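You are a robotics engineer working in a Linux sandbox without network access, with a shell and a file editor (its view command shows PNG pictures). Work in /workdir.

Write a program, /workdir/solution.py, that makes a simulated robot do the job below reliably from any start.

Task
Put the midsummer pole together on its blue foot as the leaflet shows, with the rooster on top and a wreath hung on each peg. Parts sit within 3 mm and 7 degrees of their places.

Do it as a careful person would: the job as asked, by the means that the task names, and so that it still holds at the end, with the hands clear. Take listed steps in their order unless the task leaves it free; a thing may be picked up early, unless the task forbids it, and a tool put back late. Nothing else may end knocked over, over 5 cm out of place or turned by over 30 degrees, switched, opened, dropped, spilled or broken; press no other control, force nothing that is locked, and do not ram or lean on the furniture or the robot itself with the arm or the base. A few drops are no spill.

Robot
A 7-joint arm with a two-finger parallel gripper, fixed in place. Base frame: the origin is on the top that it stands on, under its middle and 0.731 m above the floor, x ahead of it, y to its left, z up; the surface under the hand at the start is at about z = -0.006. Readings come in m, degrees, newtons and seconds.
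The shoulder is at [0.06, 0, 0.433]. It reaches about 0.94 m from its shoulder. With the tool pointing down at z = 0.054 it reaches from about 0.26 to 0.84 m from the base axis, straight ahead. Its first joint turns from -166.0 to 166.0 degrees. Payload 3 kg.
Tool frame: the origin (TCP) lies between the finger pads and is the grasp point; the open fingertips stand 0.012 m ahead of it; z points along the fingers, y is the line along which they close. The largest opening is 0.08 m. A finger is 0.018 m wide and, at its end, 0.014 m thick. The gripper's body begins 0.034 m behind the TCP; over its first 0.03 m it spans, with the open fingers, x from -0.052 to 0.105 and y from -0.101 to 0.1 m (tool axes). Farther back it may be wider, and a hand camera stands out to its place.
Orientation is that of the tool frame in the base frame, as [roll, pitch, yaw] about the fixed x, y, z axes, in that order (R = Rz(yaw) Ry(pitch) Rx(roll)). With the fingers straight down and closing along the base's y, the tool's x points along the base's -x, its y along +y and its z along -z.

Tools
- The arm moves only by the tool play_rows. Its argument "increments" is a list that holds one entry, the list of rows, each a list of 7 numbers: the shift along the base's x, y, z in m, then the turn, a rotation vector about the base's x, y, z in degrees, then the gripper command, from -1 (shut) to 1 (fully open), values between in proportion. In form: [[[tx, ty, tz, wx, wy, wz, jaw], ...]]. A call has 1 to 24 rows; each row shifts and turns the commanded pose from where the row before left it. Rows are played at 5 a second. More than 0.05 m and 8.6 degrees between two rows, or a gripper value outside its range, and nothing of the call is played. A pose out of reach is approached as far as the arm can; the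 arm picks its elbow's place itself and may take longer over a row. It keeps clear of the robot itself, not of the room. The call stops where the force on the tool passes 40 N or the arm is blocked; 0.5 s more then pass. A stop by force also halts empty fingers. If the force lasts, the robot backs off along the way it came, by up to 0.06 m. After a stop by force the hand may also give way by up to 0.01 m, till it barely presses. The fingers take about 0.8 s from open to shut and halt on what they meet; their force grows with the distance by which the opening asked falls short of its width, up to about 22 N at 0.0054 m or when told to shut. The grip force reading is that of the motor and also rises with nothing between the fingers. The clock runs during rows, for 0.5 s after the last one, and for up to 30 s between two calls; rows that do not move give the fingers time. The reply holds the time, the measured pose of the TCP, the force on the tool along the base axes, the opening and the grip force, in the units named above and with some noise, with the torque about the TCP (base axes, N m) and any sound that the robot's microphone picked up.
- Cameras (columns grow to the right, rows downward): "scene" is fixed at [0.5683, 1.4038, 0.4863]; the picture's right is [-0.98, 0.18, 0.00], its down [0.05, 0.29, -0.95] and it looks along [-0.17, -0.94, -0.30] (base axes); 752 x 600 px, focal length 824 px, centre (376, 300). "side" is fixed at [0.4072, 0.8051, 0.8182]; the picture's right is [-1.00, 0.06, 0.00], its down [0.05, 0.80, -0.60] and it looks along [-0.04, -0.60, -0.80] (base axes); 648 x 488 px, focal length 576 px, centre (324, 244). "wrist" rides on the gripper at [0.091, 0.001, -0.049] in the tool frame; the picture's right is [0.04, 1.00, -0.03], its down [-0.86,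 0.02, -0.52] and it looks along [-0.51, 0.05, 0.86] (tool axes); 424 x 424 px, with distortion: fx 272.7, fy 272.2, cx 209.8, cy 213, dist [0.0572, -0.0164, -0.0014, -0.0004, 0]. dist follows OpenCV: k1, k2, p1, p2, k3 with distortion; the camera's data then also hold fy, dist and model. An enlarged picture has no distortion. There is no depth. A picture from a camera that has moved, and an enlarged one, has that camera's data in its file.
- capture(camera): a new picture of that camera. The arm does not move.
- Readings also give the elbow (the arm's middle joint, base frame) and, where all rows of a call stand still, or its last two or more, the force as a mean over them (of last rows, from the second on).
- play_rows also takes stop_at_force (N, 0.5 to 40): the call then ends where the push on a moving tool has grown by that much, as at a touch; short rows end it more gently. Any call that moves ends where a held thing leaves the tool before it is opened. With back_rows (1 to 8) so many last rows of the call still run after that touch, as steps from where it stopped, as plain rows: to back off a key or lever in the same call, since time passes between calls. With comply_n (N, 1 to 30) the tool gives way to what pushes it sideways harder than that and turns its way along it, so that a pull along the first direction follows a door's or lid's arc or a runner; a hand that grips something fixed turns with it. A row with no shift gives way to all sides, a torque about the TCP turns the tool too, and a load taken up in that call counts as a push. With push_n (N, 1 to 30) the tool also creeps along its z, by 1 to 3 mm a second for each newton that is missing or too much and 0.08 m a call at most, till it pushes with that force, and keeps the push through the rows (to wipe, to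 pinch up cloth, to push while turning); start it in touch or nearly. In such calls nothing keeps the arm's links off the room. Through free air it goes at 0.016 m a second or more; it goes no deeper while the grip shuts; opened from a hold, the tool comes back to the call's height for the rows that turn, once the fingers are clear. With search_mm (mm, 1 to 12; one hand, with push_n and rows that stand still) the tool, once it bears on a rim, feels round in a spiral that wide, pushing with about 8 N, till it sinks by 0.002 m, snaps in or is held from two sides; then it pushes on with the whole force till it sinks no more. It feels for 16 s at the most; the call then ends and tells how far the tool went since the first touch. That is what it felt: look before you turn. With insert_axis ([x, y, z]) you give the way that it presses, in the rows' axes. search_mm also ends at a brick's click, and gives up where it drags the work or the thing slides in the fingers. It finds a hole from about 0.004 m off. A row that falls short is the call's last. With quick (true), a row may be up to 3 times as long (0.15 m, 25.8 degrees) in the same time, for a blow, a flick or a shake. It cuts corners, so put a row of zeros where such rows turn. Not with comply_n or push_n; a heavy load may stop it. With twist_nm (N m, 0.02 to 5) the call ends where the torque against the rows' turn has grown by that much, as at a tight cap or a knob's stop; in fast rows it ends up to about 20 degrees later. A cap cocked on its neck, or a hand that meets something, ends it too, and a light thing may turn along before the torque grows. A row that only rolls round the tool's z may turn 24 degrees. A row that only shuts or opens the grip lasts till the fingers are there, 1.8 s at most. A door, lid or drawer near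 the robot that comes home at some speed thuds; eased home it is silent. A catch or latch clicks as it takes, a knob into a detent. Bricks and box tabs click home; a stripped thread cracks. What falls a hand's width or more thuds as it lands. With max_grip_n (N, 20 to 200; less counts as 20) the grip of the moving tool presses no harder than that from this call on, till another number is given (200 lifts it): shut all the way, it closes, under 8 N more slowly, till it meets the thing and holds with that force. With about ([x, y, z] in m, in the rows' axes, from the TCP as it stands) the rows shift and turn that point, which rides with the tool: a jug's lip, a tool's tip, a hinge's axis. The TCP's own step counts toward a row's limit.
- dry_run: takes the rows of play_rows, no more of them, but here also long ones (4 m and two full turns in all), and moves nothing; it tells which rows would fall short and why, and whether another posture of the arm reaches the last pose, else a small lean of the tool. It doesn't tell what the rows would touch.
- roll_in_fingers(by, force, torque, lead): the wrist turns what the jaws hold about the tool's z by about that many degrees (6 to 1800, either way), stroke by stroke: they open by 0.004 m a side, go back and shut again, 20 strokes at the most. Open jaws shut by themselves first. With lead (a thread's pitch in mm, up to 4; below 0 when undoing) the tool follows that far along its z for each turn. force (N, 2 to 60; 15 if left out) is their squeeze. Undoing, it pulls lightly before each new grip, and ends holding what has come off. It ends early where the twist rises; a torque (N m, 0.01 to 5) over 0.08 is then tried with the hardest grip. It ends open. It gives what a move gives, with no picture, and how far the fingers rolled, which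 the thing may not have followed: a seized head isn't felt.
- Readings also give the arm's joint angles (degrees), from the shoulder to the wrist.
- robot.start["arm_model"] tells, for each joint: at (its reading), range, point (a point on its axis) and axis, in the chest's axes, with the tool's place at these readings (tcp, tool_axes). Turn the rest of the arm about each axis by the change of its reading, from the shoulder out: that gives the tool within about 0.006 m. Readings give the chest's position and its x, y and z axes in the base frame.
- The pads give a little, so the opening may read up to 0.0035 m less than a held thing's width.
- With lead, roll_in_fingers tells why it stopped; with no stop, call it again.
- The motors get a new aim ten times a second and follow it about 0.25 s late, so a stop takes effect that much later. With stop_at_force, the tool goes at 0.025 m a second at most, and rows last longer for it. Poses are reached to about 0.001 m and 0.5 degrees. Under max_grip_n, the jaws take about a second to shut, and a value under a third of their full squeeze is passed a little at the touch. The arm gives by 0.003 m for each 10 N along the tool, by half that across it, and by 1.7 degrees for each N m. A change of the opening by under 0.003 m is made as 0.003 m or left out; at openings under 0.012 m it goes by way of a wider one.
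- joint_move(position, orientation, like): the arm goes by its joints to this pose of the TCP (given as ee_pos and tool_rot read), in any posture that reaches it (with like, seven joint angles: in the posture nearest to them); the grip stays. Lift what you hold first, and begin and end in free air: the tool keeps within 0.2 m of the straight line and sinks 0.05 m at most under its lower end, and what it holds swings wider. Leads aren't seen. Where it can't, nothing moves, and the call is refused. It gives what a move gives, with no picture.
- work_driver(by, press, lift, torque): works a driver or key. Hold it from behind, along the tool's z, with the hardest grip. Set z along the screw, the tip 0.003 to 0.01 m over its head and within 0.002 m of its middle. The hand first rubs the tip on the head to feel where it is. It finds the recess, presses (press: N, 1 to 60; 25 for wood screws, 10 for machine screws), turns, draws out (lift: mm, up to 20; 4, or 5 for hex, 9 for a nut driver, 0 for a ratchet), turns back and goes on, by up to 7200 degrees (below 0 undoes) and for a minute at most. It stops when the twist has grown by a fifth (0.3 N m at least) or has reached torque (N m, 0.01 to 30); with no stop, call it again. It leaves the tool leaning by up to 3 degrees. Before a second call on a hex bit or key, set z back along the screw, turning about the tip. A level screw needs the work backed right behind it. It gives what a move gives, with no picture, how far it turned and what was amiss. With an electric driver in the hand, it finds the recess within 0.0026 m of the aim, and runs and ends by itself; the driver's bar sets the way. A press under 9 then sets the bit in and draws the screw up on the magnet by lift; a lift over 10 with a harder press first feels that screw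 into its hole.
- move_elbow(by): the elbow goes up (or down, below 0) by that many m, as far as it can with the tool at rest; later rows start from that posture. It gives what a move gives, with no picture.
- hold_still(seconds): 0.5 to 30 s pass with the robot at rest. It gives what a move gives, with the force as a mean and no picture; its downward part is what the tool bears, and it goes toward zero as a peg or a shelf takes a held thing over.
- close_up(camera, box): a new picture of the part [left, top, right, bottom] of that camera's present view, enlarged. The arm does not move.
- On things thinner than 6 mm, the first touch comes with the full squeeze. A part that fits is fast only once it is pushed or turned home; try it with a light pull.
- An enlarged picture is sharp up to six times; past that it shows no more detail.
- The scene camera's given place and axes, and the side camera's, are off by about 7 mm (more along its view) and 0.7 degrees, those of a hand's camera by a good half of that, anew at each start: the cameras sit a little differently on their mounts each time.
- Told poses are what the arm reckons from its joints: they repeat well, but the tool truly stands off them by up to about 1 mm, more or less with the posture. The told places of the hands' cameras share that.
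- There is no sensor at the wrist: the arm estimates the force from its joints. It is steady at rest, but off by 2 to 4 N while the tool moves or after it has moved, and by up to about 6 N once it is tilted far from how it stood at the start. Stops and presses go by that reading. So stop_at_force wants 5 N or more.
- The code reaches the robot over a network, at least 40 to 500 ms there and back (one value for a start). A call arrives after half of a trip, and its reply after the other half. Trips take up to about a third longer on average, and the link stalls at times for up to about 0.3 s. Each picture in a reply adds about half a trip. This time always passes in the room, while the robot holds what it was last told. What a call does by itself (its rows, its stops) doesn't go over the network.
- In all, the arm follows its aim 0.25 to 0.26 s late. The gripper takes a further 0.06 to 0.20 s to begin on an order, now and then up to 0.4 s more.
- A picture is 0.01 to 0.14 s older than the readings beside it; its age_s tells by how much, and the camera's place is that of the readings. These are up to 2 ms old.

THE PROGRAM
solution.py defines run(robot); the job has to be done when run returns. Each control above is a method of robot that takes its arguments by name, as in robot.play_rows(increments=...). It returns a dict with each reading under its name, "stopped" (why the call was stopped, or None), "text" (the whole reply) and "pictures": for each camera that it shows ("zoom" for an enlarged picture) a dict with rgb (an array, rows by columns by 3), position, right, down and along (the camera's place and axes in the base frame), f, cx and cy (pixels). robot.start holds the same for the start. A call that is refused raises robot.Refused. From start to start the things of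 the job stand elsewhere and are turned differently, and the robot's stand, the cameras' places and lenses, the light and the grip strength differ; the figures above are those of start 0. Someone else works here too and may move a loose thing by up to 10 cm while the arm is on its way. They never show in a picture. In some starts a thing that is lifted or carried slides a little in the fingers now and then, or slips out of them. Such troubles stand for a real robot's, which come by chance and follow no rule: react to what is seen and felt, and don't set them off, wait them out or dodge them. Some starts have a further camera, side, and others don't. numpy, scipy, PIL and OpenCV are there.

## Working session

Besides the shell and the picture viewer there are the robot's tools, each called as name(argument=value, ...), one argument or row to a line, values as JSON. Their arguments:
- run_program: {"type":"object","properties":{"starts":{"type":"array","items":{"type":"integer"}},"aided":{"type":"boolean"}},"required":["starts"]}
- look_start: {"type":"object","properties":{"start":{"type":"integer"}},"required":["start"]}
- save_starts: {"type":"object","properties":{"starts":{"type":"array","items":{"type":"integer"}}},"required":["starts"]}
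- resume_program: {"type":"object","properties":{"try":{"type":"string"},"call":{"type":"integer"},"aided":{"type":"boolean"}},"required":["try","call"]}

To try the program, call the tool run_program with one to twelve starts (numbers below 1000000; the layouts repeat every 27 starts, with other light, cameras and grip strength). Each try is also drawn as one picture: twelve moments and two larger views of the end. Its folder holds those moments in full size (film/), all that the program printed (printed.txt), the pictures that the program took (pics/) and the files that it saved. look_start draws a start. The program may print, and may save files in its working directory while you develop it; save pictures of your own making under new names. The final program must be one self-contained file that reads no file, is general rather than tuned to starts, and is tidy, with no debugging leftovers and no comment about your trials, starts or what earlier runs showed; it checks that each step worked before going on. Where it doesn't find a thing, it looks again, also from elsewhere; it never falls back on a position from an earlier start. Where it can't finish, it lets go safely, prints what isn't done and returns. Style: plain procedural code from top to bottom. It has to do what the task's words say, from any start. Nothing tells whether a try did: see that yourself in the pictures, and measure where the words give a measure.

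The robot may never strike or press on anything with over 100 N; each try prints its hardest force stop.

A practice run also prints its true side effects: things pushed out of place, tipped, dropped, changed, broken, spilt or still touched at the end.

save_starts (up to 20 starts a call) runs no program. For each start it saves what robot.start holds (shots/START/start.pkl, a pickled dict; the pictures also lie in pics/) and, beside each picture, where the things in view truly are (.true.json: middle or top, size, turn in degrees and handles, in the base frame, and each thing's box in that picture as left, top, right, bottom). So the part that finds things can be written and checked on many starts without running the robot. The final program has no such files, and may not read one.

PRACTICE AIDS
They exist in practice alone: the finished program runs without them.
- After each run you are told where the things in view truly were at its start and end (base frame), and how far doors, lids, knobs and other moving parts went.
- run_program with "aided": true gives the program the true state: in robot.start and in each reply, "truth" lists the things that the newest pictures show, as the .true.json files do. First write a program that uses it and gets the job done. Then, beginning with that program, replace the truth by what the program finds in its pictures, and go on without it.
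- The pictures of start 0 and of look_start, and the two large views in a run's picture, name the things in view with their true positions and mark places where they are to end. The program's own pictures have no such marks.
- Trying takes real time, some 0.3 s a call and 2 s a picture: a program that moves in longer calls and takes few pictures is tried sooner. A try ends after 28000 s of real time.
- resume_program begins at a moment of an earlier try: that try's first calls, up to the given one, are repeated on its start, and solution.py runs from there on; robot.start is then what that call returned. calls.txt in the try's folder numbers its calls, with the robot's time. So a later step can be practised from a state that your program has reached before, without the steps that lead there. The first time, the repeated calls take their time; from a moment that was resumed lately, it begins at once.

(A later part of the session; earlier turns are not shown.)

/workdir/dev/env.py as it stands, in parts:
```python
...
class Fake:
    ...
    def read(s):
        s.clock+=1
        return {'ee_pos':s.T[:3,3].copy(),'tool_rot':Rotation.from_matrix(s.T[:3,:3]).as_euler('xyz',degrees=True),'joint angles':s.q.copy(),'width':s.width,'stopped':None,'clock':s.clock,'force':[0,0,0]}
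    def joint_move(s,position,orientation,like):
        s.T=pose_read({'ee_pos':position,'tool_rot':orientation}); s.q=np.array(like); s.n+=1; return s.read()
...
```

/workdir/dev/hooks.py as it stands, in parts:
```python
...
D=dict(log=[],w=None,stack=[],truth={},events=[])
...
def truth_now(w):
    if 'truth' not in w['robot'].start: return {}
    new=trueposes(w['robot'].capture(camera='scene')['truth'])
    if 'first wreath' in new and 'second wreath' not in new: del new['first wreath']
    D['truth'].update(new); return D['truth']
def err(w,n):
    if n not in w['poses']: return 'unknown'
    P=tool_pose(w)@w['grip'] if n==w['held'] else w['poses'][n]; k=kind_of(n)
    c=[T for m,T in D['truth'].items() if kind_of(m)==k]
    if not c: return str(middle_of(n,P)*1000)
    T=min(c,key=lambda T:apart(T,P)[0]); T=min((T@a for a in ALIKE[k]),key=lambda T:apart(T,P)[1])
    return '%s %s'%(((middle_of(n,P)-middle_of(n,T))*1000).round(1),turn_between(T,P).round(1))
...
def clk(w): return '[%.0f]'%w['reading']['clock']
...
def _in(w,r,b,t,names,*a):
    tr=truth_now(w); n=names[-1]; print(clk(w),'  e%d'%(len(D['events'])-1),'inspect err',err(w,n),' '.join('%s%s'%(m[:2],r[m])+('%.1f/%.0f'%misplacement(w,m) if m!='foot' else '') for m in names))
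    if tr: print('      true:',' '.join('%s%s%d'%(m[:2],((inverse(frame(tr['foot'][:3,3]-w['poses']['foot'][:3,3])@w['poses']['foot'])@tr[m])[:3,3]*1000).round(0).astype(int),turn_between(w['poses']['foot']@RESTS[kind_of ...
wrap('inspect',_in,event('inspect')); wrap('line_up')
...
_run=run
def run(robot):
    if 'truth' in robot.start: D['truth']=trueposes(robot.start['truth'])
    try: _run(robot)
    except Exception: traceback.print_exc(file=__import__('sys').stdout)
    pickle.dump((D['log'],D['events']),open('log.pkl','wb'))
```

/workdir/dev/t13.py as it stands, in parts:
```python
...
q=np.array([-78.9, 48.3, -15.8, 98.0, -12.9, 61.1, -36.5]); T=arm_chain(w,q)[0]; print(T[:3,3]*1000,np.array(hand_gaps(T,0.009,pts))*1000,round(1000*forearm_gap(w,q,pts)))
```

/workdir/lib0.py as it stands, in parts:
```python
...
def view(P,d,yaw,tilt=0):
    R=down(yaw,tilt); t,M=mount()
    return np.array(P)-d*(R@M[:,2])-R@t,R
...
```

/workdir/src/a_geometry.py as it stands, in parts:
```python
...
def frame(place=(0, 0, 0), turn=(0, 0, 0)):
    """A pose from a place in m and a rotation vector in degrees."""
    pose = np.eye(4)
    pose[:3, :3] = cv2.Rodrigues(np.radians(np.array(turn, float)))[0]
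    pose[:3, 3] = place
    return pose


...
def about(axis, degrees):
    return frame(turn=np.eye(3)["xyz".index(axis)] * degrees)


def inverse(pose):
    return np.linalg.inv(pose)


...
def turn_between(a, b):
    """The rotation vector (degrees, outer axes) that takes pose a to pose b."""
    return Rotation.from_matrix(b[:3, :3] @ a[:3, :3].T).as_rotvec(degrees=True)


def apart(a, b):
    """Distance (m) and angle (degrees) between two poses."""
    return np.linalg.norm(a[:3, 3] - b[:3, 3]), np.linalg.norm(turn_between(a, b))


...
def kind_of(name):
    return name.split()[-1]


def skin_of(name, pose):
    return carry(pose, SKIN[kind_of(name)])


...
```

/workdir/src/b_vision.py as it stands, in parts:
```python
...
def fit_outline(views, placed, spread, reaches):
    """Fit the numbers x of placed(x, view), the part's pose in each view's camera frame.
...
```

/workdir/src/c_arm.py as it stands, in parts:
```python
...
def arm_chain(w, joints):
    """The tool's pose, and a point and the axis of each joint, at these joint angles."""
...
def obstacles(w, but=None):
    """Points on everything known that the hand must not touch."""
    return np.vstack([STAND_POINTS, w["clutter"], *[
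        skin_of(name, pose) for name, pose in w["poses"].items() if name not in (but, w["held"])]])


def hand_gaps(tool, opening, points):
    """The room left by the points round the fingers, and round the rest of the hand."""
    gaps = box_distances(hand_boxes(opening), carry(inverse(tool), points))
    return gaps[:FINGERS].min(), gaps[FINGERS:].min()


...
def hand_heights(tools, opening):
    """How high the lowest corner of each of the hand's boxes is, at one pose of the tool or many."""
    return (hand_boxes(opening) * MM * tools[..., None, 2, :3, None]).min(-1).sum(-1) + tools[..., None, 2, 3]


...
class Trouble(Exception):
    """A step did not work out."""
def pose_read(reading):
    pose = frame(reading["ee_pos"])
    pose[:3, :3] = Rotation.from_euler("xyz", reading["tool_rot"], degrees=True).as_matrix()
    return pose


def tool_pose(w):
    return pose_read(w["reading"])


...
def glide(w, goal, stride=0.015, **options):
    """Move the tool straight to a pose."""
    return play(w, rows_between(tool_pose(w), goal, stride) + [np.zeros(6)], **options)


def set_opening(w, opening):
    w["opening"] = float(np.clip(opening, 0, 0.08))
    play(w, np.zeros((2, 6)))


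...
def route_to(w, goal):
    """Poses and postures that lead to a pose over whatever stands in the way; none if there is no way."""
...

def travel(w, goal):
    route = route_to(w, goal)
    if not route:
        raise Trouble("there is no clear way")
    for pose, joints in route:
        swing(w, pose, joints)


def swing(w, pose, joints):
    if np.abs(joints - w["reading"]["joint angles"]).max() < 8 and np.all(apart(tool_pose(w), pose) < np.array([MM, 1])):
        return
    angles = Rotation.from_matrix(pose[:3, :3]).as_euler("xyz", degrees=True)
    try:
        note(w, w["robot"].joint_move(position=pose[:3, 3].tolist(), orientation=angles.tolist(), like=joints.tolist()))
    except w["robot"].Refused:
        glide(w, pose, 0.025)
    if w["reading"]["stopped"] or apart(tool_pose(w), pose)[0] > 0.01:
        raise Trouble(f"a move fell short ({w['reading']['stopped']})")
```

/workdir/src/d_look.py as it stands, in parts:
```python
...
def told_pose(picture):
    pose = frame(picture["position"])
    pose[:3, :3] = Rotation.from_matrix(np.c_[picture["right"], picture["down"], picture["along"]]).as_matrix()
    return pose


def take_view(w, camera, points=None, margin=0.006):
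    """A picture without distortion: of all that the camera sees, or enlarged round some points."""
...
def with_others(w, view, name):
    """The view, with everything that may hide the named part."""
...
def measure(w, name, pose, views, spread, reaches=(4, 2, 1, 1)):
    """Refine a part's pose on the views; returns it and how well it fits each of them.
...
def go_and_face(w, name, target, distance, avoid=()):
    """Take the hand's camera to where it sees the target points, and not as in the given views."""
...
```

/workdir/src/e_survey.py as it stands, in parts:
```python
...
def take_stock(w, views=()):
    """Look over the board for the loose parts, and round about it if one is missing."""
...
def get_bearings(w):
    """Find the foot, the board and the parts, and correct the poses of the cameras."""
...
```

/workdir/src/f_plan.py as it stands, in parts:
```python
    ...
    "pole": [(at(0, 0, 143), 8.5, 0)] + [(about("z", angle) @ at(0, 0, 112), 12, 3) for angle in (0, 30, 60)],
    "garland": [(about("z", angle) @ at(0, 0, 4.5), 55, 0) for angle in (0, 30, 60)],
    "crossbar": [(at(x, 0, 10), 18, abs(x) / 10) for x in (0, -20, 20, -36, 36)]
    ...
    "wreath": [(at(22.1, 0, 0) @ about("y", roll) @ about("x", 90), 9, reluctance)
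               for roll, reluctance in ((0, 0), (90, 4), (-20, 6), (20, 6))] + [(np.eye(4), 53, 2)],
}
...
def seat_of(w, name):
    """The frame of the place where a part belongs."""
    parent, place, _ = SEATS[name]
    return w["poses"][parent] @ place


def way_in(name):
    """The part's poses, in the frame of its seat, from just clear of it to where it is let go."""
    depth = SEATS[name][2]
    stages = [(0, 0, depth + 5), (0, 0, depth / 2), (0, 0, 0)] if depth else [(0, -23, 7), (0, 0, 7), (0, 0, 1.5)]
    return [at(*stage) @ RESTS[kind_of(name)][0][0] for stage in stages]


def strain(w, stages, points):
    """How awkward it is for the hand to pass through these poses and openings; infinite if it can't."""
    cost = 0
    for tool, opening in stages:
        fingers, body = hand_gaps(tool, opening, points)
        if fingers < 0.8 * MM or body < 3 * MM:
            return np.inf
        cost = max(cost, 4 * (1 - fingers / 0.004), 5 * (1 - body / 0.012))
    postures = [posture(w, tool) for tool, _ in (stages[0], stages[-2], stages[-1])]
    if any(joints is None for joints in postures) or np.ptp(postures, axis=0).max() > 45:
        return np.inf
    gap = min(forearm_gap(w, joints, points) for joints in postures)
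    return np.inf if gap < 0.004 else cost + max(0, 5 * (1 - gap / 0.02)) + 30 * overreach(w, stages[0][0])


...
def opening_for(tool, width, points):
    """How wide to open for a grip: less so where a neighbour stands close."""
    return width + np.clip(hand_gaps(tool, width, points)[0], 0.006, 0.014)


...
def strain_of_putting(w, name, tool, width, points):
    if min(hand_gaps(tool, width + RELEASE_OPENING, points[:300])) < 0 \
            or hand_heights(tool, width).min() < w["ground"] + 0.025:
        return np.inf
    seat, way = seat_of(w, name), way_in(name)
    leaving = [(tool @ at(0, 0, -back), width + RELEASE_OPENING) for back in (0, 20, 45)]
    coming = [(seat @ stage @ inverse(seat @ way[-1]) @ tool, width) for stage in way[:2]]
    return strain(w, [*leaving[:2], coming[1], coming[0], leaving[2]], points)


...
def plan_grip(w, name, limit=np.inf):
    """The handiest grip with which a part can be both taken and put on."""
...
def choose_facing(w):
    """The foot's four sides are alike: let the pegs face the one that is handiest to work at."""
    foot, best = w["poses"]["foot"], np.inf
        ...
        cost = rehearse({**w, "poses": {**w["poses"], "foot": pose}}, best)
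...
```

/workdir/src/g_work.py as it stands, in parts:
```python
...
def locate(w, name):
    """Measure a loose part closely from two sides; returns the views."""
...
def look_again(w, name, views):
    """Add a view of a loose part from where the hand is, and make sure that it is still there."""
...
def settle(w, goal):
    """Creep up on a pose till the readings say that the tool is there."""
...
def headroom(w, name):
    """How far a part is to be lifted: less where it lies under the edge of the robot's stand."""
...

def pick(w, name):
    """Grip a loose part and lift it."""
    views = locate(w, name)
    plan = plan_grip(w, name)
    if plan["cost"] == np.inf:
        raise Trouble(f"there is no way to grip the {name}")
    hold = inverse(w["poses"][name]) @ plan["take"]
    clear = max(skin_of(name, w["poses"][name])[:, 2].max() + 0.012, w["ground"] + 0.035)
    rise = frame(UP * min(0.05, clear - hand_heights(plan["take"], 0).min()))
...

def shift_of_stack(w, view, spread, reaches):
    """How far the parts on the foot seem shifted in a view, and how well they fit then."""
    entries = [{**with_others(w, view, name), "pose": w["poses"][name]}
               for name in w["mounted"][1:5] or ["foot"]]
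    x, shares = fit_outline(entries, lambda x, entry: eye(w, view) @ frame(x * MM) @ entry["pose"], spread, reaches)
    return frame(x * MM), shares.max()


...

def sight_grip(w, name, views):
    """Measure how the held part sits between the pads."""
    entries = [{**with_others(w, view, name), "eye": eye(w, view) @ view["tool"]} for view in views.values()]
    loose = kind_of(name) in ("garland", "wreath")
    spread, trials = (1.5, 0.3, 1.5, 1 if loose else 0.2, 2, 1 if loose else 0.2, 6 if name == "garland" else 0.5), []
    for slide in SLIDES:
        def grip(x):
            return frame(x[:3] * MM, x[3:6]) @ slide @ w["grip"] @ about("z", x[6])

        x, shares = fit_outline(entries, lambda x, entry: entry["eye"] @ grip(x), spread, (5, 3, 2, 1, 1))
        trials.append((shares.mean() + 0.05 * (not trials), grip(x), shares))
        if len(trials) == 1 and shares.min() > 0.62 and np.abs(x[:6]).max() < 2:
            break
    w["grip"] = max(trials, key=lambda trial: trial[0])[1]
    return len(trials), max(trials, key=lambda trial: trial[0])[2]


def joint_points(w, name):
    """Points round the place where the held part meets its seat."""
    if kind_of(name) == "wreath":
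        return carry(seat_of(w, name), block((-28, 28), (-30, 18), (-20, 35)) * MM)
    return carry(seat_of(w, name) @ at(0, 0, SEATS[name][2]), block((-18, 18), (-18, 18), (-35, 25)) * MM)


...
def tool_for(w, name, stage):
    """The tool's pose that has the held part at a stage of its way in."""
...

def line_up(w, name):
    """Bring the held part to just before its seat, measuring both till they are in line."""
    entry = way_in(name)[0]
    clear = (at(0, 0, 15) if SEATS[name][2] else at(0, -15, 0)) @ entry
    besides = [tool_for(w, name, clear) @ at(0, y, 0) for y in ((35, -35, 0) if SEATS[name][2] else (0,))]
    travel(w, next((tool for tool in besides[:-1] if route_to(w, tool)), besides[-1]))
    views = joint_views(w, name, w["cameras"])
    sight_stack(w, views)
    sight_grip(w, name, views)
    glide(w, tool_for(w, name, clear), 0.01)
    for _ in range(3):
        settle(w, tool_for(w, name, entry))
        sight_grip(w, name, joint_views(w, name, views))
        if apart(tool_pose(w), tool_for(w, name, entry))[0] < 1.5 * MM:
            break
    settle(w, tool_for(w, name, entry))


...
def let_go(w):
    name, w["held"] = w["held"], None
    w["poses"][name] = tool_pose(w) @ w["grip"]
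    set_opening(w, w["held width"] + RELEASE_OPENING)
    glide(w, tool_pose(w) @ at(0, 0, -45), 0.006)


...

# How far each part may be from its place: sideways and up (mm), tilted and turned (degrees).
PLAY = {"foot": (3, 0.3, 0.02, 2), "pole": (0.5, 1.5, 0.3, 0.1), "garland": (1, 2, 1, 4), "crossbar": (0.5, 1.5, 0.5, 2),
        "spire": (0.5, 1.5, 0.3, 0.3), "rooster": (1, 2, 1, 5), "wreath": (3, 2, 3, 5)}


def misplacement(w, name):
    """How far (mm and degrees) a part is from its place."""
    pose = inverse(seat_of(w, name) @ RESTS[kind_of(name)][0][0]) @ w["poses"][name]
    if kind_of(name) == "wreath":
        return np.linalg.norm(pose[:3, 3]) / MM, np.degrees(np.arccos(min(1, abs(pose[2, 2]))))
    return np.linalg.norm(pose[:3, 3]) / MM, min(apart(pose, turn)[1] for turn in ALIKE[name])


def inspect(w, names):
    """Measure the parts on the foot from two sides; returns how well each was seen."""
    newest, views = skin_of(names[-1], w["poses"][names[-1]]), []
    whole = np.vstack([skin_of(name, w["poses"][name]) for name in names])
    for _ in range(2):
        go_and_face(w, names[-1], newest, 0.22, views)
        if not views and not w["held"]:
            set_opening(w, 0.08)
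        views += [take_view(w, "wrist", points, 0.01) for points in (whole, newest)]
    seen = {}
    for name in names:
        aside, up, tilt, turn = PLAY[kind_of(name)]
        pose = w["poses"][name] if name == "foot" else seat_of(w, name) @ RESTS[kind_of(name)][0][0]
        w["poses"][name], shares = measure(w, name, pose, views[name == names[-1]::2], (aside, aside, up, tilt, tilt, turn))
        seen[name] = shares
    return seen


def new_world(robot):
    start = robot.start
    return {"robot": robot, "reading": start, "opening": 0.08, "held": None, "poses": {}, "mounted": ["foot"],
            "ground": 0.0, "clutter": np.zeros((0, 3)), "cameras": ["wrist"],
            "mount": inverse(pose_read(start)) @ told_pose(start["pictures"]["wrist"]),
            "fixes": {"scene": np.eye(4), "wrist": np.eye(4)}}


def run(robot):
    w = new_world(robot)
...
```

View /workdir/runs/014_start4/film.png

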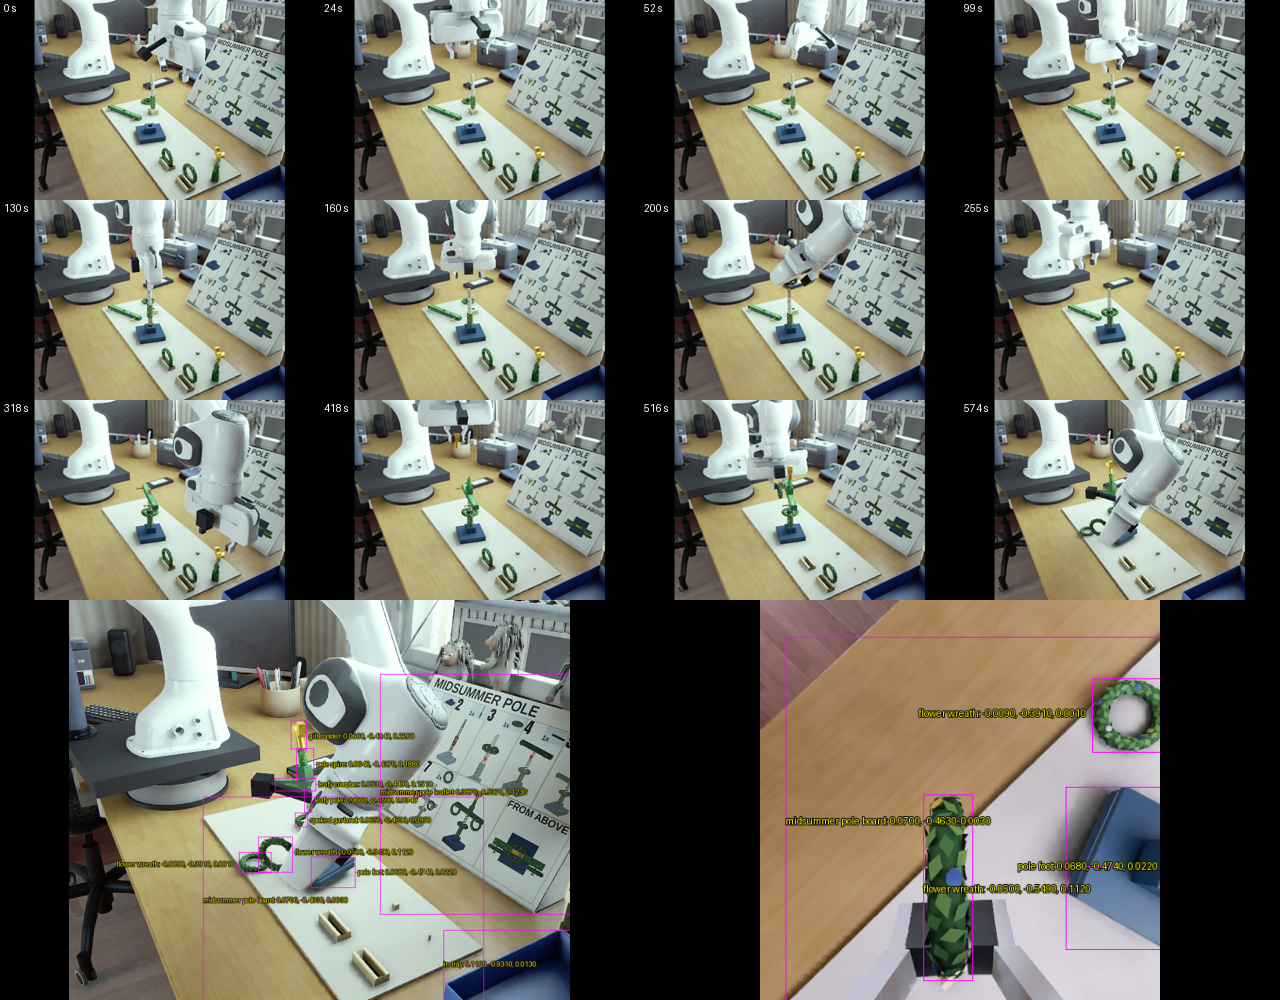

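```bash
cd /workdir && cat >> dev/t13.py <<'E'
for k in (1,1.2,1.4,1.6,1.8):
    qq=qa+(q-qa)*k; T=arm_chain(w,qq)[0]; print(k,qq,T[:3,3]*1000,Rotation.from_matrix(T[:3,:3]).as_euler('xyz',degrees=True))
E
python3 - < dev/t13.py | tail -5; cat > solution.py <<'E'
import numpy as np
def run(robot):
    def show(r): print(r['clock'],r['ee_pos'],r['tool_rot'],r['joint angles'],r['stopped'])
    show(robot.start)
    def go(p,o,q,d):
        c,s=np.cos(np.radians(d)),np.sin(np.radians(d)); x,y=p[0]-0.06,p[1]
        r=robot.joint_move(position=[0.06+c*x-s*y,s*x+c*y,p[2]],orientation=[o[0],o[1],o[2]+d],like=[q[0]+d]+q[1:]); show(r); return r
    A=([0.0171,-0.67133,0.14],[179.8,3.8,-91.9],[-93.6,46.54,-0.01,92.92,-0.45,44.34,-181.38])
    B=([-0.04459,-0.49891,0.12481],[179.46,-59.13,62.3],[-106.49,58.31,0.15,78.43,10.36,101.63,8.09])
    go(*A,-12); print(go(*B,-12)['text']); go(*A,-12); go(*B,-12)
E
```

```text
1 [-78.9  48.3 -15.8  98.  -12.9  61.1 -36.5] [ -34.21 -565.67  109.7 ] [178.92 -34.32 133.48]
1.2 [-75.96  48.65 -18.96  99.02 -15.39  64.45  -7.52] [ -48.5  -547.97  115.05] [-158.04  -35.03   98.47]
1.4 [-73.02  49.01 -22.12 100.03 -17.88  67.81  21.45] [ -63.09 -531.85  124.13] [-137.99  -22.92   68.65]
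1.6 [-70.08  49.36 -25.28 101.05 -20.37  71.16  50.43] [ -77.53 -517.36  136.83] [-127.01   -2.07   48.31]
1.8 [-67.14  49.71 -28.43 102.06 -22.86  74.51  79.41] [ -91.34 -504.52  152.96] [-123.84   23.08   33.29]
```

resume_program(
  try="013_start4",
  call=345,
)

```text
start 4: the program ran to its end; ended at 588 s after 4 calls; force stops 0; side effects: wj wreath b is still touched; picture: runs/015_start4/film.png
truly, at the start (base frame, m): pole foot middle [0.045, -0.454, 0.016], turned -110.0 degrees; leafy pole middle [0.138, -0.329, 0.078], turned -90.0 degrees; spoked garland middle [0.173, -0.233, 0.003], turned -171.0 degrees; leafy crossbar middle [0.031, -0.273, 0.004], turned -71.0 degrees; pole spire middle [0.077, -0.727, 0.028], turned 128.0 degrees; gilt rooster middle [0.14, -0.677, 0.017], turned 82.0 degrees; flower wreath middle [0.006, -0.606, 0.022], turned 85.0 degrees; flower wreath middle [0.017, -0.692, 0.022], turned 89.0 degrees; midsummer pole board middle [0.07, -0.463, 0.003], turned -95.0 degrees; midsummer pole leaflet middle [0.387, -0.537, 0.123], turned -93.0 degrees
truly, at the end (base frame, m): pole foot middle [0.045, -0.454, 0.016], turned -110.0 degrees; leafy pole middle [0.045, -0.453, 0.09], turned -22.0 degrees; spoked garland middle [0.045, -0.454, 0.09], turned -114.0 degrees; leafy crossbar middle [0.036, -0.447, 0.146], turned -118.0 degrees; pole spire middle [0.046, -0.452, 0.185], turned -24.0 degrees; gilt rooster middle [0.046, -0.451, 0.224], turned -118.0 degrees; flower wreath middle [0.05, -0.383, 0.131], turned -113.0 degrees; flower wreath middle [-0.133, -0.451, 0.137], turned -129.0 degrees; midsummer pole board middle [0.07, -0.463, 0.003], turned -95.0 degrees
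truly, parts that move: disc player play key slides from 0 (shut) to 2 (open) mm: -0 at the start, -0 to -0 on the way, -0 at the end; disc player lid turns from 0 (shut) to 75 (open) degrees: -0 at the start, -0 to -0 on the way, -0 at the end
568.7 [0.0171, -0.6716, 0.1402] [179.8, 3.8, -91.9] [-94.2, 46.6, 0.7, 92.8, -1.1, 44.5, -181.0] None
570.8 [-0.121, -0.6484, 0.1399] [179.8, 3.8, -103.8] [-105.8, 46.7, 0.3, 92.7, -0.7, 44.4, -181.3] None
576.3 [-0.1451, -0.4666, 0.125] [179.3, -59.1, 50.6] [-116.2, 58.3, -2.6, 78.4, 12.2, 101.9, 6.7] None
clock: 576.3
ee_pos: [-0.1451, -0.4666, 0.125]
tool_rot: [179.3, -59.1, 50.6]
force: [-1.4, -1.9, -0.9]
torque: [0.11, -0.28, 0.01]
width: 0.0089
finger_force: 38.0
joint angles: [-116.2, 58.3, -2.6, 78.4, 12.2, 101.9, 6.7]
elbow: [-0.0809, -0.2781, 0.5289]
chest position: [0.0001, -0.0001, 0.433]
chest axes: [[1.0, -0.0001, 0.0], [0.0001, 1.0, 0.0], [0.0, 0.0, 1.0]]
582.6 [-0.1216, -0.6476, 0.1395] [179.9, 3.8, -104.1] [-106.9, 46.6, 1.4, 92.9, -1.8, 44.3, -180.4] None
588.1 [-0.146, -0.4664, 0.1246] [179.1, -59.0, 50.6] [-116.9, 58.3, -2.0, 78.4, 11.8, 101.8, 7.0] None
```

```bash
cd /workdir && python3 - <<'E'
import numpy as np
from scipy.spatial.transform import Rotation as R
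np.set_printoptions(precision=1,suppress=True)
A=R.from_euler('xyz',[179.8,3.8,-91.9],degrees=True);B=R.from_euler('xyz',[179.46,-59.13,62.3],degrees=True);S=R.from_euler('xyz',[178.9,-34.4,133.6],degrees=True)
v=(B*A.inv()).as_rotvec(degrees=True); n=np.linalg.norm(v); print(v,n)
for t in np.linspace(0,1,11): print(t,(R.from_rotvec(v*t,degrees=True)*A).as_euler('xyz',degrees=True),(R.from_rotvec(v/n*(n-360)*t,degrees=True)*A).as_euler('xyz',degrees=True))
print((S*A.inv()).as_rotvec(degrees=True),(S*B.inv()).as_rotvec(degrees=True))
for e in ([148.68,1.63,163.44],[144.1,-9.19,146.29],[142.82,-22.17,130.35],[145.97,-36.18,113.84],[156.35,-49.59,93.2]): print((S*R.from_euler('xyz',e,degrees=True).inv()).as_rotvec(degrees=True))
E
ls runs/015_start4/film; grep -c joint_move runs/013_start4/calls.txt
```

```text
[-21.9 -81.1 133.7] 157.8883613926131
0.0 [179.8   3.8 -91.9] [179.8   3.8 -91.9]
0.1 [-172.3    0.9  -78.2] [ 169.1    4.6 -109.9]
0.2 [-165.3   -3.7  -65. ] [ 158.7    2.1 -127.6]
0.30000000000000004 [-159.5   -9.8  -52.2] [ 149.5   -3.5 -144.7]
0.4 [-155.1  -17.   -39.9] [ 142.2  -11.4 -160.9]
0.5 [-152.2  -24.9  -27.5] [ 137.3  -21.  -176.7]
0.6000000000000001 [-151.2  -33.3  -14.6] [135.2 -31.6 167.1]
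0.7000000000000001 [-152.6  -41.6   -0.4] [136.8 -42.2 149. ]
0.8 [-157.3  -49.3   16.4] [143.9 -51.7 126.6]
0.9 [-166.5  -55.5   37. ] [158.9 -58.2  97.1]
1.0 [179.5 -59.1  62.3] [179.5 -59.1  62.3]
[ -16.1   45.5 -128.6] [-26.   -4.1  69.7]
[ -6.8  45.6 -19.6]
[-9.2 39.6  0.9]
[-12.5  31.6  20.3]
[-16.6  21.7  38.4]
[-21.2   9.8  55. ]
00_0s.png
01_24s.png
02_52s.png
03_94s.png
04_123s.png
05_152s.png
06_200s.png
07_255s.png
08_318s.png
09_393s.png
10_489s.png
11_588s.png
76
```

```bash
cd /workdir && cat src/a_*.py src/b_*.py src/c_*.py > solution.py && cat >> solution.py <<'E'
def run(robot):
    def show(r): print(r['clock'],r['ee_pos'],r['tool_rot'],r['joint angles'],r['stopped'],[(t['centre'],t['yaw']) for t in robot.capture(camera='scene')['truth'] if t['name']=='pole foot'])
    class R: start={'chest position':[0,0,0.433],'arm_model':{'at': [-88.49, 15.19, -0.44, 128.92, 0.19, 35.9, -89.02], 'point': [[0.06, 0.0, 0.0], [0.06, 0.0, 0.0], [0.0622, -0.0828, 0.305], [0.0636, -0.1624, 0.2834], [0.0686, -0.4543, 0.0207], [0.0686, -0.4543, 0.0207], [0.0701, -0.5423, -0.0863]], 'axis': [[0.0, 0.0, 1.0], [0.9997, 0.0263, 0.0], [0.0069, -0.2619, 0.9651], [0.9998, 0.0189, -0.002], [0.0095, -0.5862, -0.8101], [0.9999, 0.0162, 0.0], [0.0, 0.0001, -1.0]], 'tcp': [0.0701, -0.5422, -0.1863], 'tool_axes': [[-1.0, 0.0009, 0.0], [0.0009, 1.0, 0.0001], [0.0, 0.0001, -1.0]]}}
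    def go(q):
        T=arm_chain({'robot':R},q)[0]
        return robot.joint_move(position=T[:3,3].tolist(),orientation=Rotation.from_matrix(T[:3,:3]).as_euler('xyz',degrees=True).tolist(),like=q.tolist())
    A=np.array([-93.6,46.54,-0.01,92.92,-0.45,44.34,-181.38]);B=np.array([-106.49,58.31,0.15,78.43,10.36,101.63,8.09])
    for k,q in enumerate(np.linspace(A,B,13)[1:]):
        r=go(q)
        if k%3==2 or r['stopped']: show(r)
    for q in np.linspace(B,A,13)[1:]: r=go(q)
    show(r); show(go(B))
E
```

```text
(no output)
```

resume_program(
  try="013_start4",
  call=345,
  aided=true,
)

```text
start 4: the program ran to its end; ended at 610 s after 31 calls; force stops 0; side effects: wj wreath b is still touched; picture: runs/016_start4/film.png
truly, at the start (base frame, m): pole foot middle [0.045, -0.454, 0.016], turned -110.0 degrees; leafy pole middle [0.138, -0.329, 0.078], turned -90.0 degrees; spoked garland middle [0.173, -0.233, 0.003], turned -171.0 degrees; leafy crossbar middle [0.031, -0.273, 0.004], turned -71.0 degrees; pole spire middle [0.077, -0.727, 0.028], turned 128.0 degrees; gilt rooster middle [0.14, -0.677, 0.017], turned 82.0 degrees; flower wreath middle [0.006, -0.606, 0.022], turned 85.0 degrees; flower wreath middle [0.017, -0.692, 0.022], turned 89.0 degrees; midsummer pole board middle [0.07, -0.463, 0.003], turned -95.0 degrees; midsummer pole leaflet middle [0.387, -0.537, 0.123], turned -93.0 degrees
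truly, at the end (base frame, m): pole foot middle [0.068, -0.477, 0.016], turned -79.0 degrees; leafy pole middle [0.068, -0.477, 0.09], turned 11.0 degrees; spoked garland middle [0.067, -0.477, 0.09], turned -88.0 degrees; leafy crossbar middle [0.056, -0.48, 0.146], turned -79.0 degrees; pole spire middle [0.067, -0.478, 0.185], turned 11.0 degrees; gilt rooster middle [0.067, -0.478, 0.224], turned -132.0 degrees; flower wreath middle [0.032, -0.412, 0.001], turned -49.0 degrees; flower wreath middle [-0.035, -0.481, 0.137], turned -117.0 degrees; midsummer pole board middle [0.07, -0.463, 0.003], turned -95.0 degrees; midsummer pole leaflet middle [0.387, -0.537, 0.123], turned -93.0 degrees
572.8 [-0.0096, -0.627, 0.1174] [168.5, 13.2, -145.3] [-96.8, 49.4, 0.0, 89.4, 2.4, 58.5, -134.4] None [([0.045, -0.454, 0.016], -110.0)]
577.3 [-0.0269, -0.5809, 0.1071] [148.8, 1.5, 163.4] [-99.4, 52.3, -0.6, 85.9, 5.4, 72.8, -86.9] None [([0.045, -0.454, 0.016], -110.0)]
581.9 [-0.038, -0.5378, 0.1103] [143.8, -29.1, 122.4] [-101.5, 55.3, -2.1, 82.1, 9.2, 87.4, -40.4] None [([0.045, -0.454, 0.016], -110.0)]
586.4 [-0.0448, -0.4988, 0.125] [179.7, -59.3, 62.3] [-104.9, 58.5, -1.9, 78.0, 11.6, 102.1, 7.2] None [([0.045, -0.454, 0.016], -110.0)]
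603.1 [0.0172, -0.6708, 0.1401] [179.8, 3.8, -92.1] [-94.2, 46.5, 0.7, 93.0, -1.1, 44.3, -180.8] None [([0.045, -0.454, 0.016], -110.0)]
609.1 [-0.0447, -0.4987, 0.1248] [179.5, -59.1, 62.3] [-105.0, 58.3, -1.8, 78.4, 11.6, 101.8, 7.2] None [([0.068, -0.477, 0.016], -79.0)]
```

```bash
cd /workdir && python3 - <<'E'
p='src/c_arm.py'; s=open(p).read()
a=s.index('def travel')
s=s[:a]+'''def travel(w, goal):
    """Go to a pose by the joints, in steps so short that the arm keeps to the checked way."""
    route = route_to(w, goal)
    if not route:
        raise Trouble("there is no clear way")
    for pose, end in route:
        start = np.array(w["reading"]["joint angles"], float)
        steps = int((np.abs(end - start) / (18, 18, 20, 18, 30, 30, 40)).max()) + 1
        for joints in np.linspace(start, end, steps + 1)[1:-1]:
            swing(w, arm_chain(w, joints)[0], joints)
        swing(w, pose, end)


'''+s[s.index('def swing'):]
open(p,'w').write(s)

p='src/f_plan.py'; s=open(p).read()
s=s.replace("((0, 0), (90, 4), (-20, 6), (20, 6))","((0, 0), (-20, 6), (20, 6), (90, 16))")
s=s.replace('''"garland": [(about("z", angle) @ at(0, 0, 4.5), 55, 0) for angle in (0, 30, 60)],''','''"garland": [(about("z", angle) @ at(0, 0, 4.5), 55, 0) for angle in range(0, 90, 18)],''')
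s=s.replace('''def strain(w, stages, points):
    """How awkward it is for the hand to pass through these poses and openings; infinite if it can't."""''','''def strain(w, stages, points, spare=0.0):
    """How awkward it is for the hand to pass through these poses and openings; infinite if it can't."""''')
s=s.replace("        fingers, body = hand_gaps(tool, opening, points)\n        if fingers < 0.8","        fingers, body = np.array(hand_gaps(tool, opening, points)) - spare\n        if fingers < 0.8")
s=s.replace("coming[0], leaving[2]], points)","coming[0], leaving[2]], points, 2.5 * MM)")
open(p,'w').write(s)

p='src/g_work.py'; s=open(p).read()
a=s.index('def pick'); b=s.index('def shift_of_stack')
s=s[:a]+'''def close_on(w, name, hold, width):
    """Shut the fingers on a part, which they centre between them."""
    set_opening(w, 0)
    if abs(w["reading"]["width"] + 0.001 - width) > 0.0035:
        raise Trouble(f"the fingers did not get the {name} squarely")
    change = inverse(tool_pose(w)) @ w["poses"][name] @ hold
    w["grip"] = frame(change[:3, 3] * (1, 0, 1), turn_between(np.eye(4), change) * (0, 1, 0)) @ inverse(hold)
    w["held"], w["held width"] = name, w["reading"]["width"]


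def pick(w, name):
    """Grip a loose part and lift it."""
    views = locate(w, name)
    plan = plan_grip(w, name)
    if plan["cost"] == np.inf:
        raise Trouble(f"there is no way to grip the {name}")
    hold = inverse(w["poses"][name]) @ plan["take"]
    clear = max(skin_of(name, w["poses"][name])[:, 2].max() + 0.012, w["ground"] + 0.035)
    rise = frame(UP * min(0.05, clear - hand_heights(plan["take"], 0).min()))
    opening = opening_for(plan["take"], plan["width"], obstacles(w, but=name))
    set_opening(w, max(opening, 0.04))
    travel(w, rise @ plan["take"])
    tool = look_again(w, name, views) @ hold
    set_opening(w, opening)
    glide(w, rise @ tool)
    try:
        if glide(w, tool, 0.004, stop_at_force=7):
            raise Trouble(f"the hand met something on its way to the {name}")
        settle(w, look_again(w, name, views) @ hold)
        close_on(w, name, hold, plan["width"])
    except Trouble:
        set_opening(w, opening)
        glide(w, rise @ tool)
        raise
    w["turn"] = inverse(seat_of(w, name) @ way_in(name)[-1]) @ plan["put"] @ inverse(hold)
    glide(w, frame(UP * headroom(w, name)) @ tool_pose(w), 0.006)


def take_off(w, name):
    """Grip a part that sits badly just as it was held before, and draw it off again."""
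    hold, w["turn"], width = w["holds"].pop(name)
    tool = w["poses"][name] @ w["turn"] @ hold
    set_opening(w, width + 0.01)
    travel(w, tool @ at(0, 0, -45))
    glide(w, tool, 0.004, stop_at_force=7)
    close_on(w, name, w["turn"] @ hold, width)
    w["grip"] = w["grip"] @ w["turn"]
    for stage in way_in(name)[0 if SEATS[name][2] else 1::-1]:
        glide(w, tool_for(w, name, stage), 0.003)
    glide(w, tool_for(w, name, clear_of_seat(name)), 0.006)


# ---------------------------------------------------------------- lining it up

# How far (degrees) a part that is held by round faces may have tipped, and spun about its own axis.
ROUND = {"garland": (1.5, 5), "spire": (0.2, 6), "wreath": (4, 0.1)}
# How a part may have slid between the pads: along x and z (mm), and about y (degrees).
SLIDES = [at(x, 0, z) @ about("y", angle) for x, z, angle in product((0, -6, 6), (0, -6, 6), (0, -12, 12))]


'''+s[b:]
a=s.index('def sight_grip'); b=s.index('def joint_points')
s=s[:a]+'''def sight_grip(w, name, views):
    """Measure how the held part sits between the pads."""
    entries = [{**with_others(w, view, name), "eye": eye(w, view) @ view["tool"]} for view in views.values()]
    tip, spin = ROUND.get(kind_of(name), (0.2, 0.5))
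    guesses = [slide @ w["grip"] for slide in SLIDES] + [w["grip"] @ about("z", k * spin) for k in (-4, -2, 2, 4)]
    trials = []
    for guess in guesses:
        def grip(x):
            return frame(x[:3] * MM, x[3:6]) @ guess @ about("z", x[6])

        x, shares = fit_outline(entries, lambda x, entry: entry["eye"] @ grip(x),
                                (1.5, 0.3, 1.5, tip, 2, tip, spin), (5, 3, 2, 1, 1))
        trials.append((shares.mean() + 0.05 * (not trials), grip(x), shares))
        if len(trials) == 1 and shares.min() > 0.62 and np.abs(x[:6]).max() < 2:
            break
    w["grip"] = max(trials, key=lambda trial: trial[0])[1]
    return len(trials), max(trials, key=lambda trial: trial[0])[2]


'''+s[b:]
s=s.replace('''def line_up(w, name):''','''def clear_of_seat(name):
    return (at(0, 0, 15) if SEATS[name][2] else at(0, -15, 0)) @ way_in(name)[0]


def line_up(w, name):''')
s=s.replace('''    entry = way_in(name)[0]
    clear = (at(0, 0, 15) if SEATS[name][2] else at(0, -15, 0)) @ entry
''','''    entry, clear = way_in(name)[0], clear_of_seat(name)
''')
s=s.replace('''    w["poses"][name] = tool_pose(w) @ w["grip"]
    set_opening''','''    w["poses"][name] = tool_pose(w) @ w["grip"]
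    w["holds"][name] = inverse(w["grip"]), w["turn"], w["held width"]
    set_opening''')
a=s.index('# How far each part may be from its place')
s=s[:a]+'''# How far each part may be from its place: sideways and up (mm), tilted and turned (degrees).
PLAY = {"foot": (3, 0.3, 0.02, 2), "pole": (0.5, 0.3, 0.3, 0.3), "garland": (1, 1, 1, 4), "crossbar": (1, 1, 0.7, 3),
        "spire": (0.5, 1, 0.3, 3), "rooster": (1, 1, 1, 5), "wreath": (3, 2, 3, 5)}


def place_of(w, name):
    return seat_of(w, name) @ RESTS[kind_of(name)][0][0]


def misplacement(w, name):
    """How far (mm and degrees) a part is from its place."""
    pose = inverse(place_of(w, name)) @ w["poses"][name]
    if kind_of(name) == "wreath":
        return np.linalg.norm(pose[:3, 3]) / MM, np.degrees(np.arccos(min(1, abs(pose[2, 2]))))
    return np.linalg.norm(pose[:3, 3]) / MM, min(apart(pose, turn)[1] for turn in ALIKE[name])


def wrong_ways(name):
    """How a part may have come to sit on its seat, other than as it should."""
    if kind_of(name) == "wreath":
        return [at(0, y, 0) @ about("z", angle) @ about("x", 90) for y, angle in product((-6, 3), (0, -20, 20))]
    return [at(0, 0, z) for z in range(5, SEATS[name][2] + 3, 5)] + [about("z", angle) for angle in range(15, 360, 15)]


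def inspect(w, name):
    """Look at a part on the foot from two sides, measure all that are on it, and tell if it is there."""
    names = [other for other in ["foot", *SEATS] if other in w["mounted"] + [name]]
    own, views = skin_of(name, w["poses"][name]), []
    whole = np.vstack([skin_of(other, w["poses"][other]) for other in names])
    for _ in range(2):
        go_and_face(w, name, own, 0.22, views)
        if not views and not w["held"]:
            set_opening(w, 0.08)
        views += [take_view(w, "wrist", points, 0.01) for points in (whole, own)]
    seen = {}
    for other in names:
        aside, up, tilt, turn = PLAY[kind_of(other)]
        pictures, spread = views[other == name::2], (aside, aside, up, tilt, tilt, turn)
        trials = [measure(w, other, w["poses"][other] if other == "foot" else place_of(w, other), pictures, spread)]
        if other == name != "foot" and trials[0][1].mean() < 0.55:
            trials += [measure(w, name, seat_of(w, name) @ way, pictures, spread) for way in wrong_ways(name)]
        w["poses"][other], seen[other] = max(trials, key=lambda trial: trial[1].mean())
    w["seen"] = seen
    return seen[name].mean() > 0.4


def mount(w, name):
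    """Put one part on, going on from wherever it is now, and check the result."""
    if name not in w["poses"]:
        take_stock(w)
        if name not in w["poses"]:
            raise Trouble(f"the {name} was not found")
    if name in w["holds"]:
        take_off(w, name)
    elif not w["held"]:
        pick(w, name)
    line_up(w, name)
    (slide_on if SEATS[name][2] else hang)(w, name)
    let_go(w)
    if not inspect(w, name):
        del w["poses"][name], w["holds"][name]
        raise Trouble(f"the {name} did not stay on")
    if np.any(misplacement(w, name) > np.array([2.5, 5])):
        raise Trouble(f"the {name} does not sit well")
    w["mounted"].append(name)


def new_world(robot):
    start = robot.start
    return {"robot": robot, "reading": start, "opening": 0.08, "held": None, "poses": {}, "mounted": ["foot"],
            "holds": {}, "ground": 0.0, "clutter": np.zeros((0, 3)), "cameras": ["wrist"],
            "mount": inverse(pose_read(start)) @ told_pose(start["pictures"]["wrist"]),
            "fixes": {"scene": np.eye(4), "wrist": np.eye(4)}}


def run(robot):
    w = new_world(robot)
    get_bearings(w)
    choose_facing(w)
    for name in SEATS:
        for attempt in range(4):
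            try:
                mount(w, name)
                break
            except Trouble as trouble:
                print(trouble)
        else:
            return
'''
open(p,'w').write(s)

p='dev/hooks.py'; s=open(p).read()
a=s.index('def _in'); b=s.index("    if tr: print('      true:'")
s=s[:a]+'''def _in(w,r,b,t,n,*a):
    tr=truth_now(w); print(clk(w),'  e%d'%(len(D['events'])-1),'inspect',r,'err',err(w,n),' '.join('%s%s'%(m[:2],sh)+('%.1f/%.0f'%misplacement(w,m) if m!='foot' else '') for m,sh in w['seen'].items()))
'''+s[b:]
s=s.replace("""    try: _run(robot)
    except Exception: traceback.print_exc(file=__import__('sys').stdout)
""","""    import io,contextlib,sys
    out=io.StringIO()
    with contextlib.redirect_stdout(out):
        try: _run(robot)
        except Exception: traceback.print_exc(file=sys.stdout)
    open('out.txt','w').write(out.getvalue())
    print('\\n'.join(l for l in out.getvalue().splitlines() if (l[0] not in '[ ' and not l.startswith('facing')) or 'SOUND' in l))
""")
open(p,'w').write(s)
E
cat src/*.py dev/hooks.py > solution.py && python3 -c "import solution"
```

```text
(no output)
```

run_program(
  starts=[4,1,2,6,11],
  aided=true,
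)

```text
start 4: the program ran to its end; ended at 813 s after 550 calls; force stops 0; side effects: none; picture: runs/017_start4/film.png
truly, at the start (base frame, m): pole foot middle [0.045, -0.454, 0.016], turned -110.0 degrees; leafy pole middle [0.138, -0.329, 0.078], turned -90.0 degrees; spoked garland middle [0.173, -0.233, 0.003], turned -171.0 degrees; leafy crossbar middle [0.031, -0.273, 0.004], turned -71.0 degrees; pole spire middle [0.077, -0.727, 0.028], turned 128.0 degrees; gilt rooster middle [0.14, -0.677, 0.017], turned 82.0 degrees; flower wreath middle [0.006, -0.606, 0.022], turned 85.0 degrees; flower wreath middle [0.017, -0.692, 0.022], turned 89.0 degrees; midsummer pole board middle [0.07, -0.463, 0.003], turned -95.0 degrees; midsummer pole leaflet middle [0.387, -0.537, 0.123], turned -93.0 degrees
truly, at the end (base frame, m): pole foot middle [0.045, -0.454, 0.016], turned -110.0 degrees; leafy pole middle [0.045, -0.454, 0.09], turned -110.0 degrees; spoked garland middle [0.045, -0.454, 0.09], turned -109.0 degrees; leafy crossbar middle [0.056, -0.458, 0.146], turned 70.0 degrees; pole spire middle [0.045, -0.454, 0.185], turned 160.0 degrees; gilt rooster middle [0.045, -0.455, 0.224], turned 71.0 degrees; flower wreath middle [0.04, -0.52, 0.13], turned 72.0 degrees; flower wreath middle [0.085, -0.4, 0.13], turned 68.0 degrees; midsummer pole board middle [0.07, -0.463, 0.003], turned -95.0 degrees; midsummer pole leaflet middle [0.387, -0.537, 0.123], turned -93.0 degrees
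truly, parts that move: disc player play key slides from 0 (shut) to 2 (open) mm: -0 at the start, -0 to -0 on the way, -0 at the end; disc player lid turns from 0 (shut) to 75 (open) degrees: -0 at the start, -0 to -0 on the way, -0 at the end
the second wreath does not sit well

start 1: the program ran to its end; ended at 469 s after 287 calls; force stops 0; side effects: wj pole crown is still touched; picture: runs/017_start1/film.png
truly, at the start (base frame, m): pole foot middle [0.422, -0.24, 0.022], turned -78.0 degrees; leafy pole middle [0.363, -0.134, 0.083], turned -118.0 degrees; spoked garland middle [0.293, 0.014, 0.009], turned -62.0 degrees; leafy crossbar middle [0.226, -0.171, 0.009], turned 137.0 degrees; pole spire middle [0.538, -0.378, 0.033], turned 150.0 degrees; gilt rooster middle [0.645, -0.376, 0.023], turned -76.0 degrees; flower wreath middle [0.455, -0.411, 0.028], turned 126.0 degrees; flower wreath middle [0.517, -0.481, 0.028], turned 124.0 degrees; midsummer pole board middle [0.406, -0.253, 0.009], turned -48.0 degrees
truly, at the end (base frame, m): pole foot middle [0.422, -0.24, 0.022], turned -78.0 degrees; leafy pole middle [0.422, -0.24, 0.095], turned 12.0 degrees; spoked garland middle [0.42, -0.235, 0.202], turned 12.0 degrees; leafy crossbar middle [0.226, -0.171, 0.009], turned 137.0 degrees; pole spire middle [0.538, -0.378, 0.033], turned 150.0 degrees; gilt rooster middle [0.645, -0.376, 0.023], turned -76.0 degrees; flower wreath middle [0.455, -0.411, 0.028], turned 126.0 degrees; flower wreath middle [0.517, -0.481, 0.028], turned 124.0 degrees; midsummer pole board middle [0.406, -0.253, 0.009], turned -48.0 degrees; midsummer pole leaflet middle [0.727, -0.068, 0.128], turned -52.0 degrees
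truly, parts that move: disc player play key slides from 0 (shut) to 2 (open) mm: -0 at the start, -0 to -0 on the way, -0 at the end; disc player lid turns from 0 (shut) to 75 (open) degrees: -0 at the start, -0 to -0 on the way, -0 at the end; radio tuning dial turns from 0 (shut) to 280 (open) degrees: 35 at the start, 35 to 35 on the way, 35 at the end
the garland did not go on
the garland did not go on
the garland did not go on
the garland did not go on

start 2: the program ran to its end; ended at 318 s after 224 calls; force stops 0; side effects: none; picture: runs/017_start2/film.png
truly, at the start (base frame, m): pole foot middle [0.459, 0.092, 0.021], turned -172.0 degrees; leafy pole middle [0.33, 0.176, 0.082], turned 82.0 degrees; spoked garland middle [0.556, 0.151, 0.008], turned -146.0 degrees; leafy crossbar middle [0.281, 0.045, 0.008], turned -178.0 degrees; pole spire middle [0.709, 0.138, 0.032], turned 106.0 degrees; gilt rooster middle [0.629, 0.199, 0.022], turned -10.0 degrees; flower wreath middle [0.606, 0.031, 0.027], turned 161.0 degrees; flower wreath middle [0.703, 0.033, 0.027], turned 171.0 degrees; midsummer pole board middle [0.468, 0.116, 0.008], turned -2.0 degrees
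truly, at the end (base frame, m): pole foot middle [0.459, 0.092, 0.021], turned -172.0 degrees; leafy pole middle [0.459, 0.092, 0.094], turned 8.0 degrees; spoked garland middle [0.562, 0.091, 0.008], turned -148.0 degrees; leafy crossbar middle [0.281, 0.045, 0.008], turned -178.0 degrees; pole spire middle [0.709, 0.138, 0.032], turned 106.0 degrees; gilt rooster middle [0.629, 0.199, 0.022], turned -10.0 degrees; flower wreath middle [0.606, 0.031, 0.028], turned 161.0 degrees; flower wreath middle [0.703, 0.033, 0.028], turned 171.0 degrees; midsummer pole board middle [0.468, 0.116, 0.008], turned -2.0 degrees; in tray middle [0.915, 0.186, 0.017], turned -1.0 degrees; midsummer pole leaflet middle [0.519, 0.48, 0.127], turned 1.0 degrees
truly, parts that move: disc player play key slides from 0 (shut) to 2 (open) mm: -0 at the start, -0 to -0 on the way, -0 at the end
the garland has been moved
the hand met something on its way to the garland
the hand met something on its way to the garland
the hand met something on its way to the garland

start 6: the program ran to its end; ended at 897 s after 695 calls; force stops 0; side effects: none; picture: runs/017_start6/film.png
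truly, at the start (base frame, m): pole foot middle [0.378, 0.144, 0.017], turned 124.0 degrees; leafy pole middle [0.579, 0.196, 0.078], turned 124.0 degrees; spoked garland middle [0.68, 0.234, 0.004], turned -178.0 degrees; leafy crossbar middle [0.519, 0.305, 0.004], turned 21.0 degrees; pole spire middle [0.283, 0.001, 0.028], turned -17.0 degrees; gilt rooster middle [0.231, -0.091, 0.012], turned -179.0 degrees; flower wreath middle [0.27, 0.077, 0.023], turned 41.0 degrees; flower wreath middle [0.2, 0.017, 0.023], turned 41.0 degrees; midsummer pole board middle [0.415, 0.135, 0.004], turned -139.0 degrees; pocket diary middle [0.829, 0.126, -0.001], turned -67.0 degrees
truly, at the end (base frame, m): pole foot middle [0.378, 0.144, 0.017], turned 125.0 degrees; leafy pole middle [0.379, 0.143, 0.09], turned -55.0 degrees; spoked garland middle [0.379, 0.142, 0.091], turned 39.0 degrees; leafy crossbar middle [0.389, 0.148, 0.146], turned 128.0 degrees; pole spire middle [0.382, 0.139, 0.185], turned 35.0 degrees; gilt rooster middle [0.383, 0.137, 0.225], turned 126.0 degrees; flower wreath middle [0.434, 0.102, 0.127], turned 131.0 degrees; flower wreath middle [0.344, 0.23, 0.0], turned -75.0 degrees; midsummer pole board middle [0.414, 0.136, 0.004], turned -140.0 degrees
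truly, parts that move: disc player play key slides from 0 (shut) to 2 (open) mm: -0 at the start, -0 to -0 on the way, -0 at the end; disc player lid turns from 0 (shut) to 75 (open) degrees: -0 at the start, -0 to -0 on the way, -0 at the end; radio tuning dial turns from 0 (shut) to 280 (open) degrees: 35 at the start, 35 to 35 on the way, 35 at the end
the crossbar slipped out of the fingers
there is no way to grip the first wreath
the first wreath slipped out of the fingers
the second wreath does not sit well
the second wreath did not stay on
there is no way to grip the second wreath
there is no way to grip the second wreath

start 11: the program ran to its end; ended at 386 s after 261 calls; force stops 0; side effects: wj pole bar is still touched; picture: runs/017_start11/film.png
truly, at the start (base frame, m): pole foot middle [0.388, 0.153, 0.018], turned 18.0 degrees; leafy pole middle [0.258, 0.224, 0.08], turned -95.0 degrees; spoked garland middle [0.488, 0.238, 0.005], turned -82.0 degrees; leafy crossbar middle [0.207, 0.132, 0.006], turned 170.0 degrees; pole spire middle [0.606, 0.247, 0.03], turned -131.0 degrees; gilt rooster middle [0.629, 0.167, 0.019], turned -73.0 degrees; flower wreath middle [0.558, 0.098, 0.024], turned 163.0 degrees; flower wreath middle [0.64, 0.124, 0.024], turned -179.0 degrees; midsummer pole board middle [0.399, 0.171, 0.005], turned 1.0 degrees
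truly, at the end (base frame, m): pole foot middle [0.388, 0.153, 0.018], turned 18.0 degrees; leafy pole middle [0.388, 0.152, 0.092], turned -72.0 degrees; spoked garland middle [0.388, 0.152, 0.092], turned -162.0 degrees; leafy crossbar middle [0.207, 0.131, 0.043], turned 169.0 degrees; pole spire middle [0.606, 0.247, 0.03], turned -131.0 degrees; gilt rooster middle [0.629, 0.167, 0.019], turned -73.0 degrees; flower wreath middle [0.558, 0.098, 0.024], turned 163.0 degrees; flower wreath middle [0.64, 0.124, 0.024], turned -179.0 degrees; midsummer pole board middle [0.399, 0.171, 0.005], turned 1.0 degrees; pocket diary middle [0.084, 0.41, 0.0], turned -59.0 degrees; midsummer pole leaflet middle [0.457, 0.495, 0.125], turned 11.0 degrees
truly, parts that move: disc player play key slides from 0 (shut) to 2 (open) mm: -0 at the start, -0 to -0 on the way, -0 at the end
the garland did not go on
there is no clear way
there is no clear way
there is no clear way
there is no clear way
```

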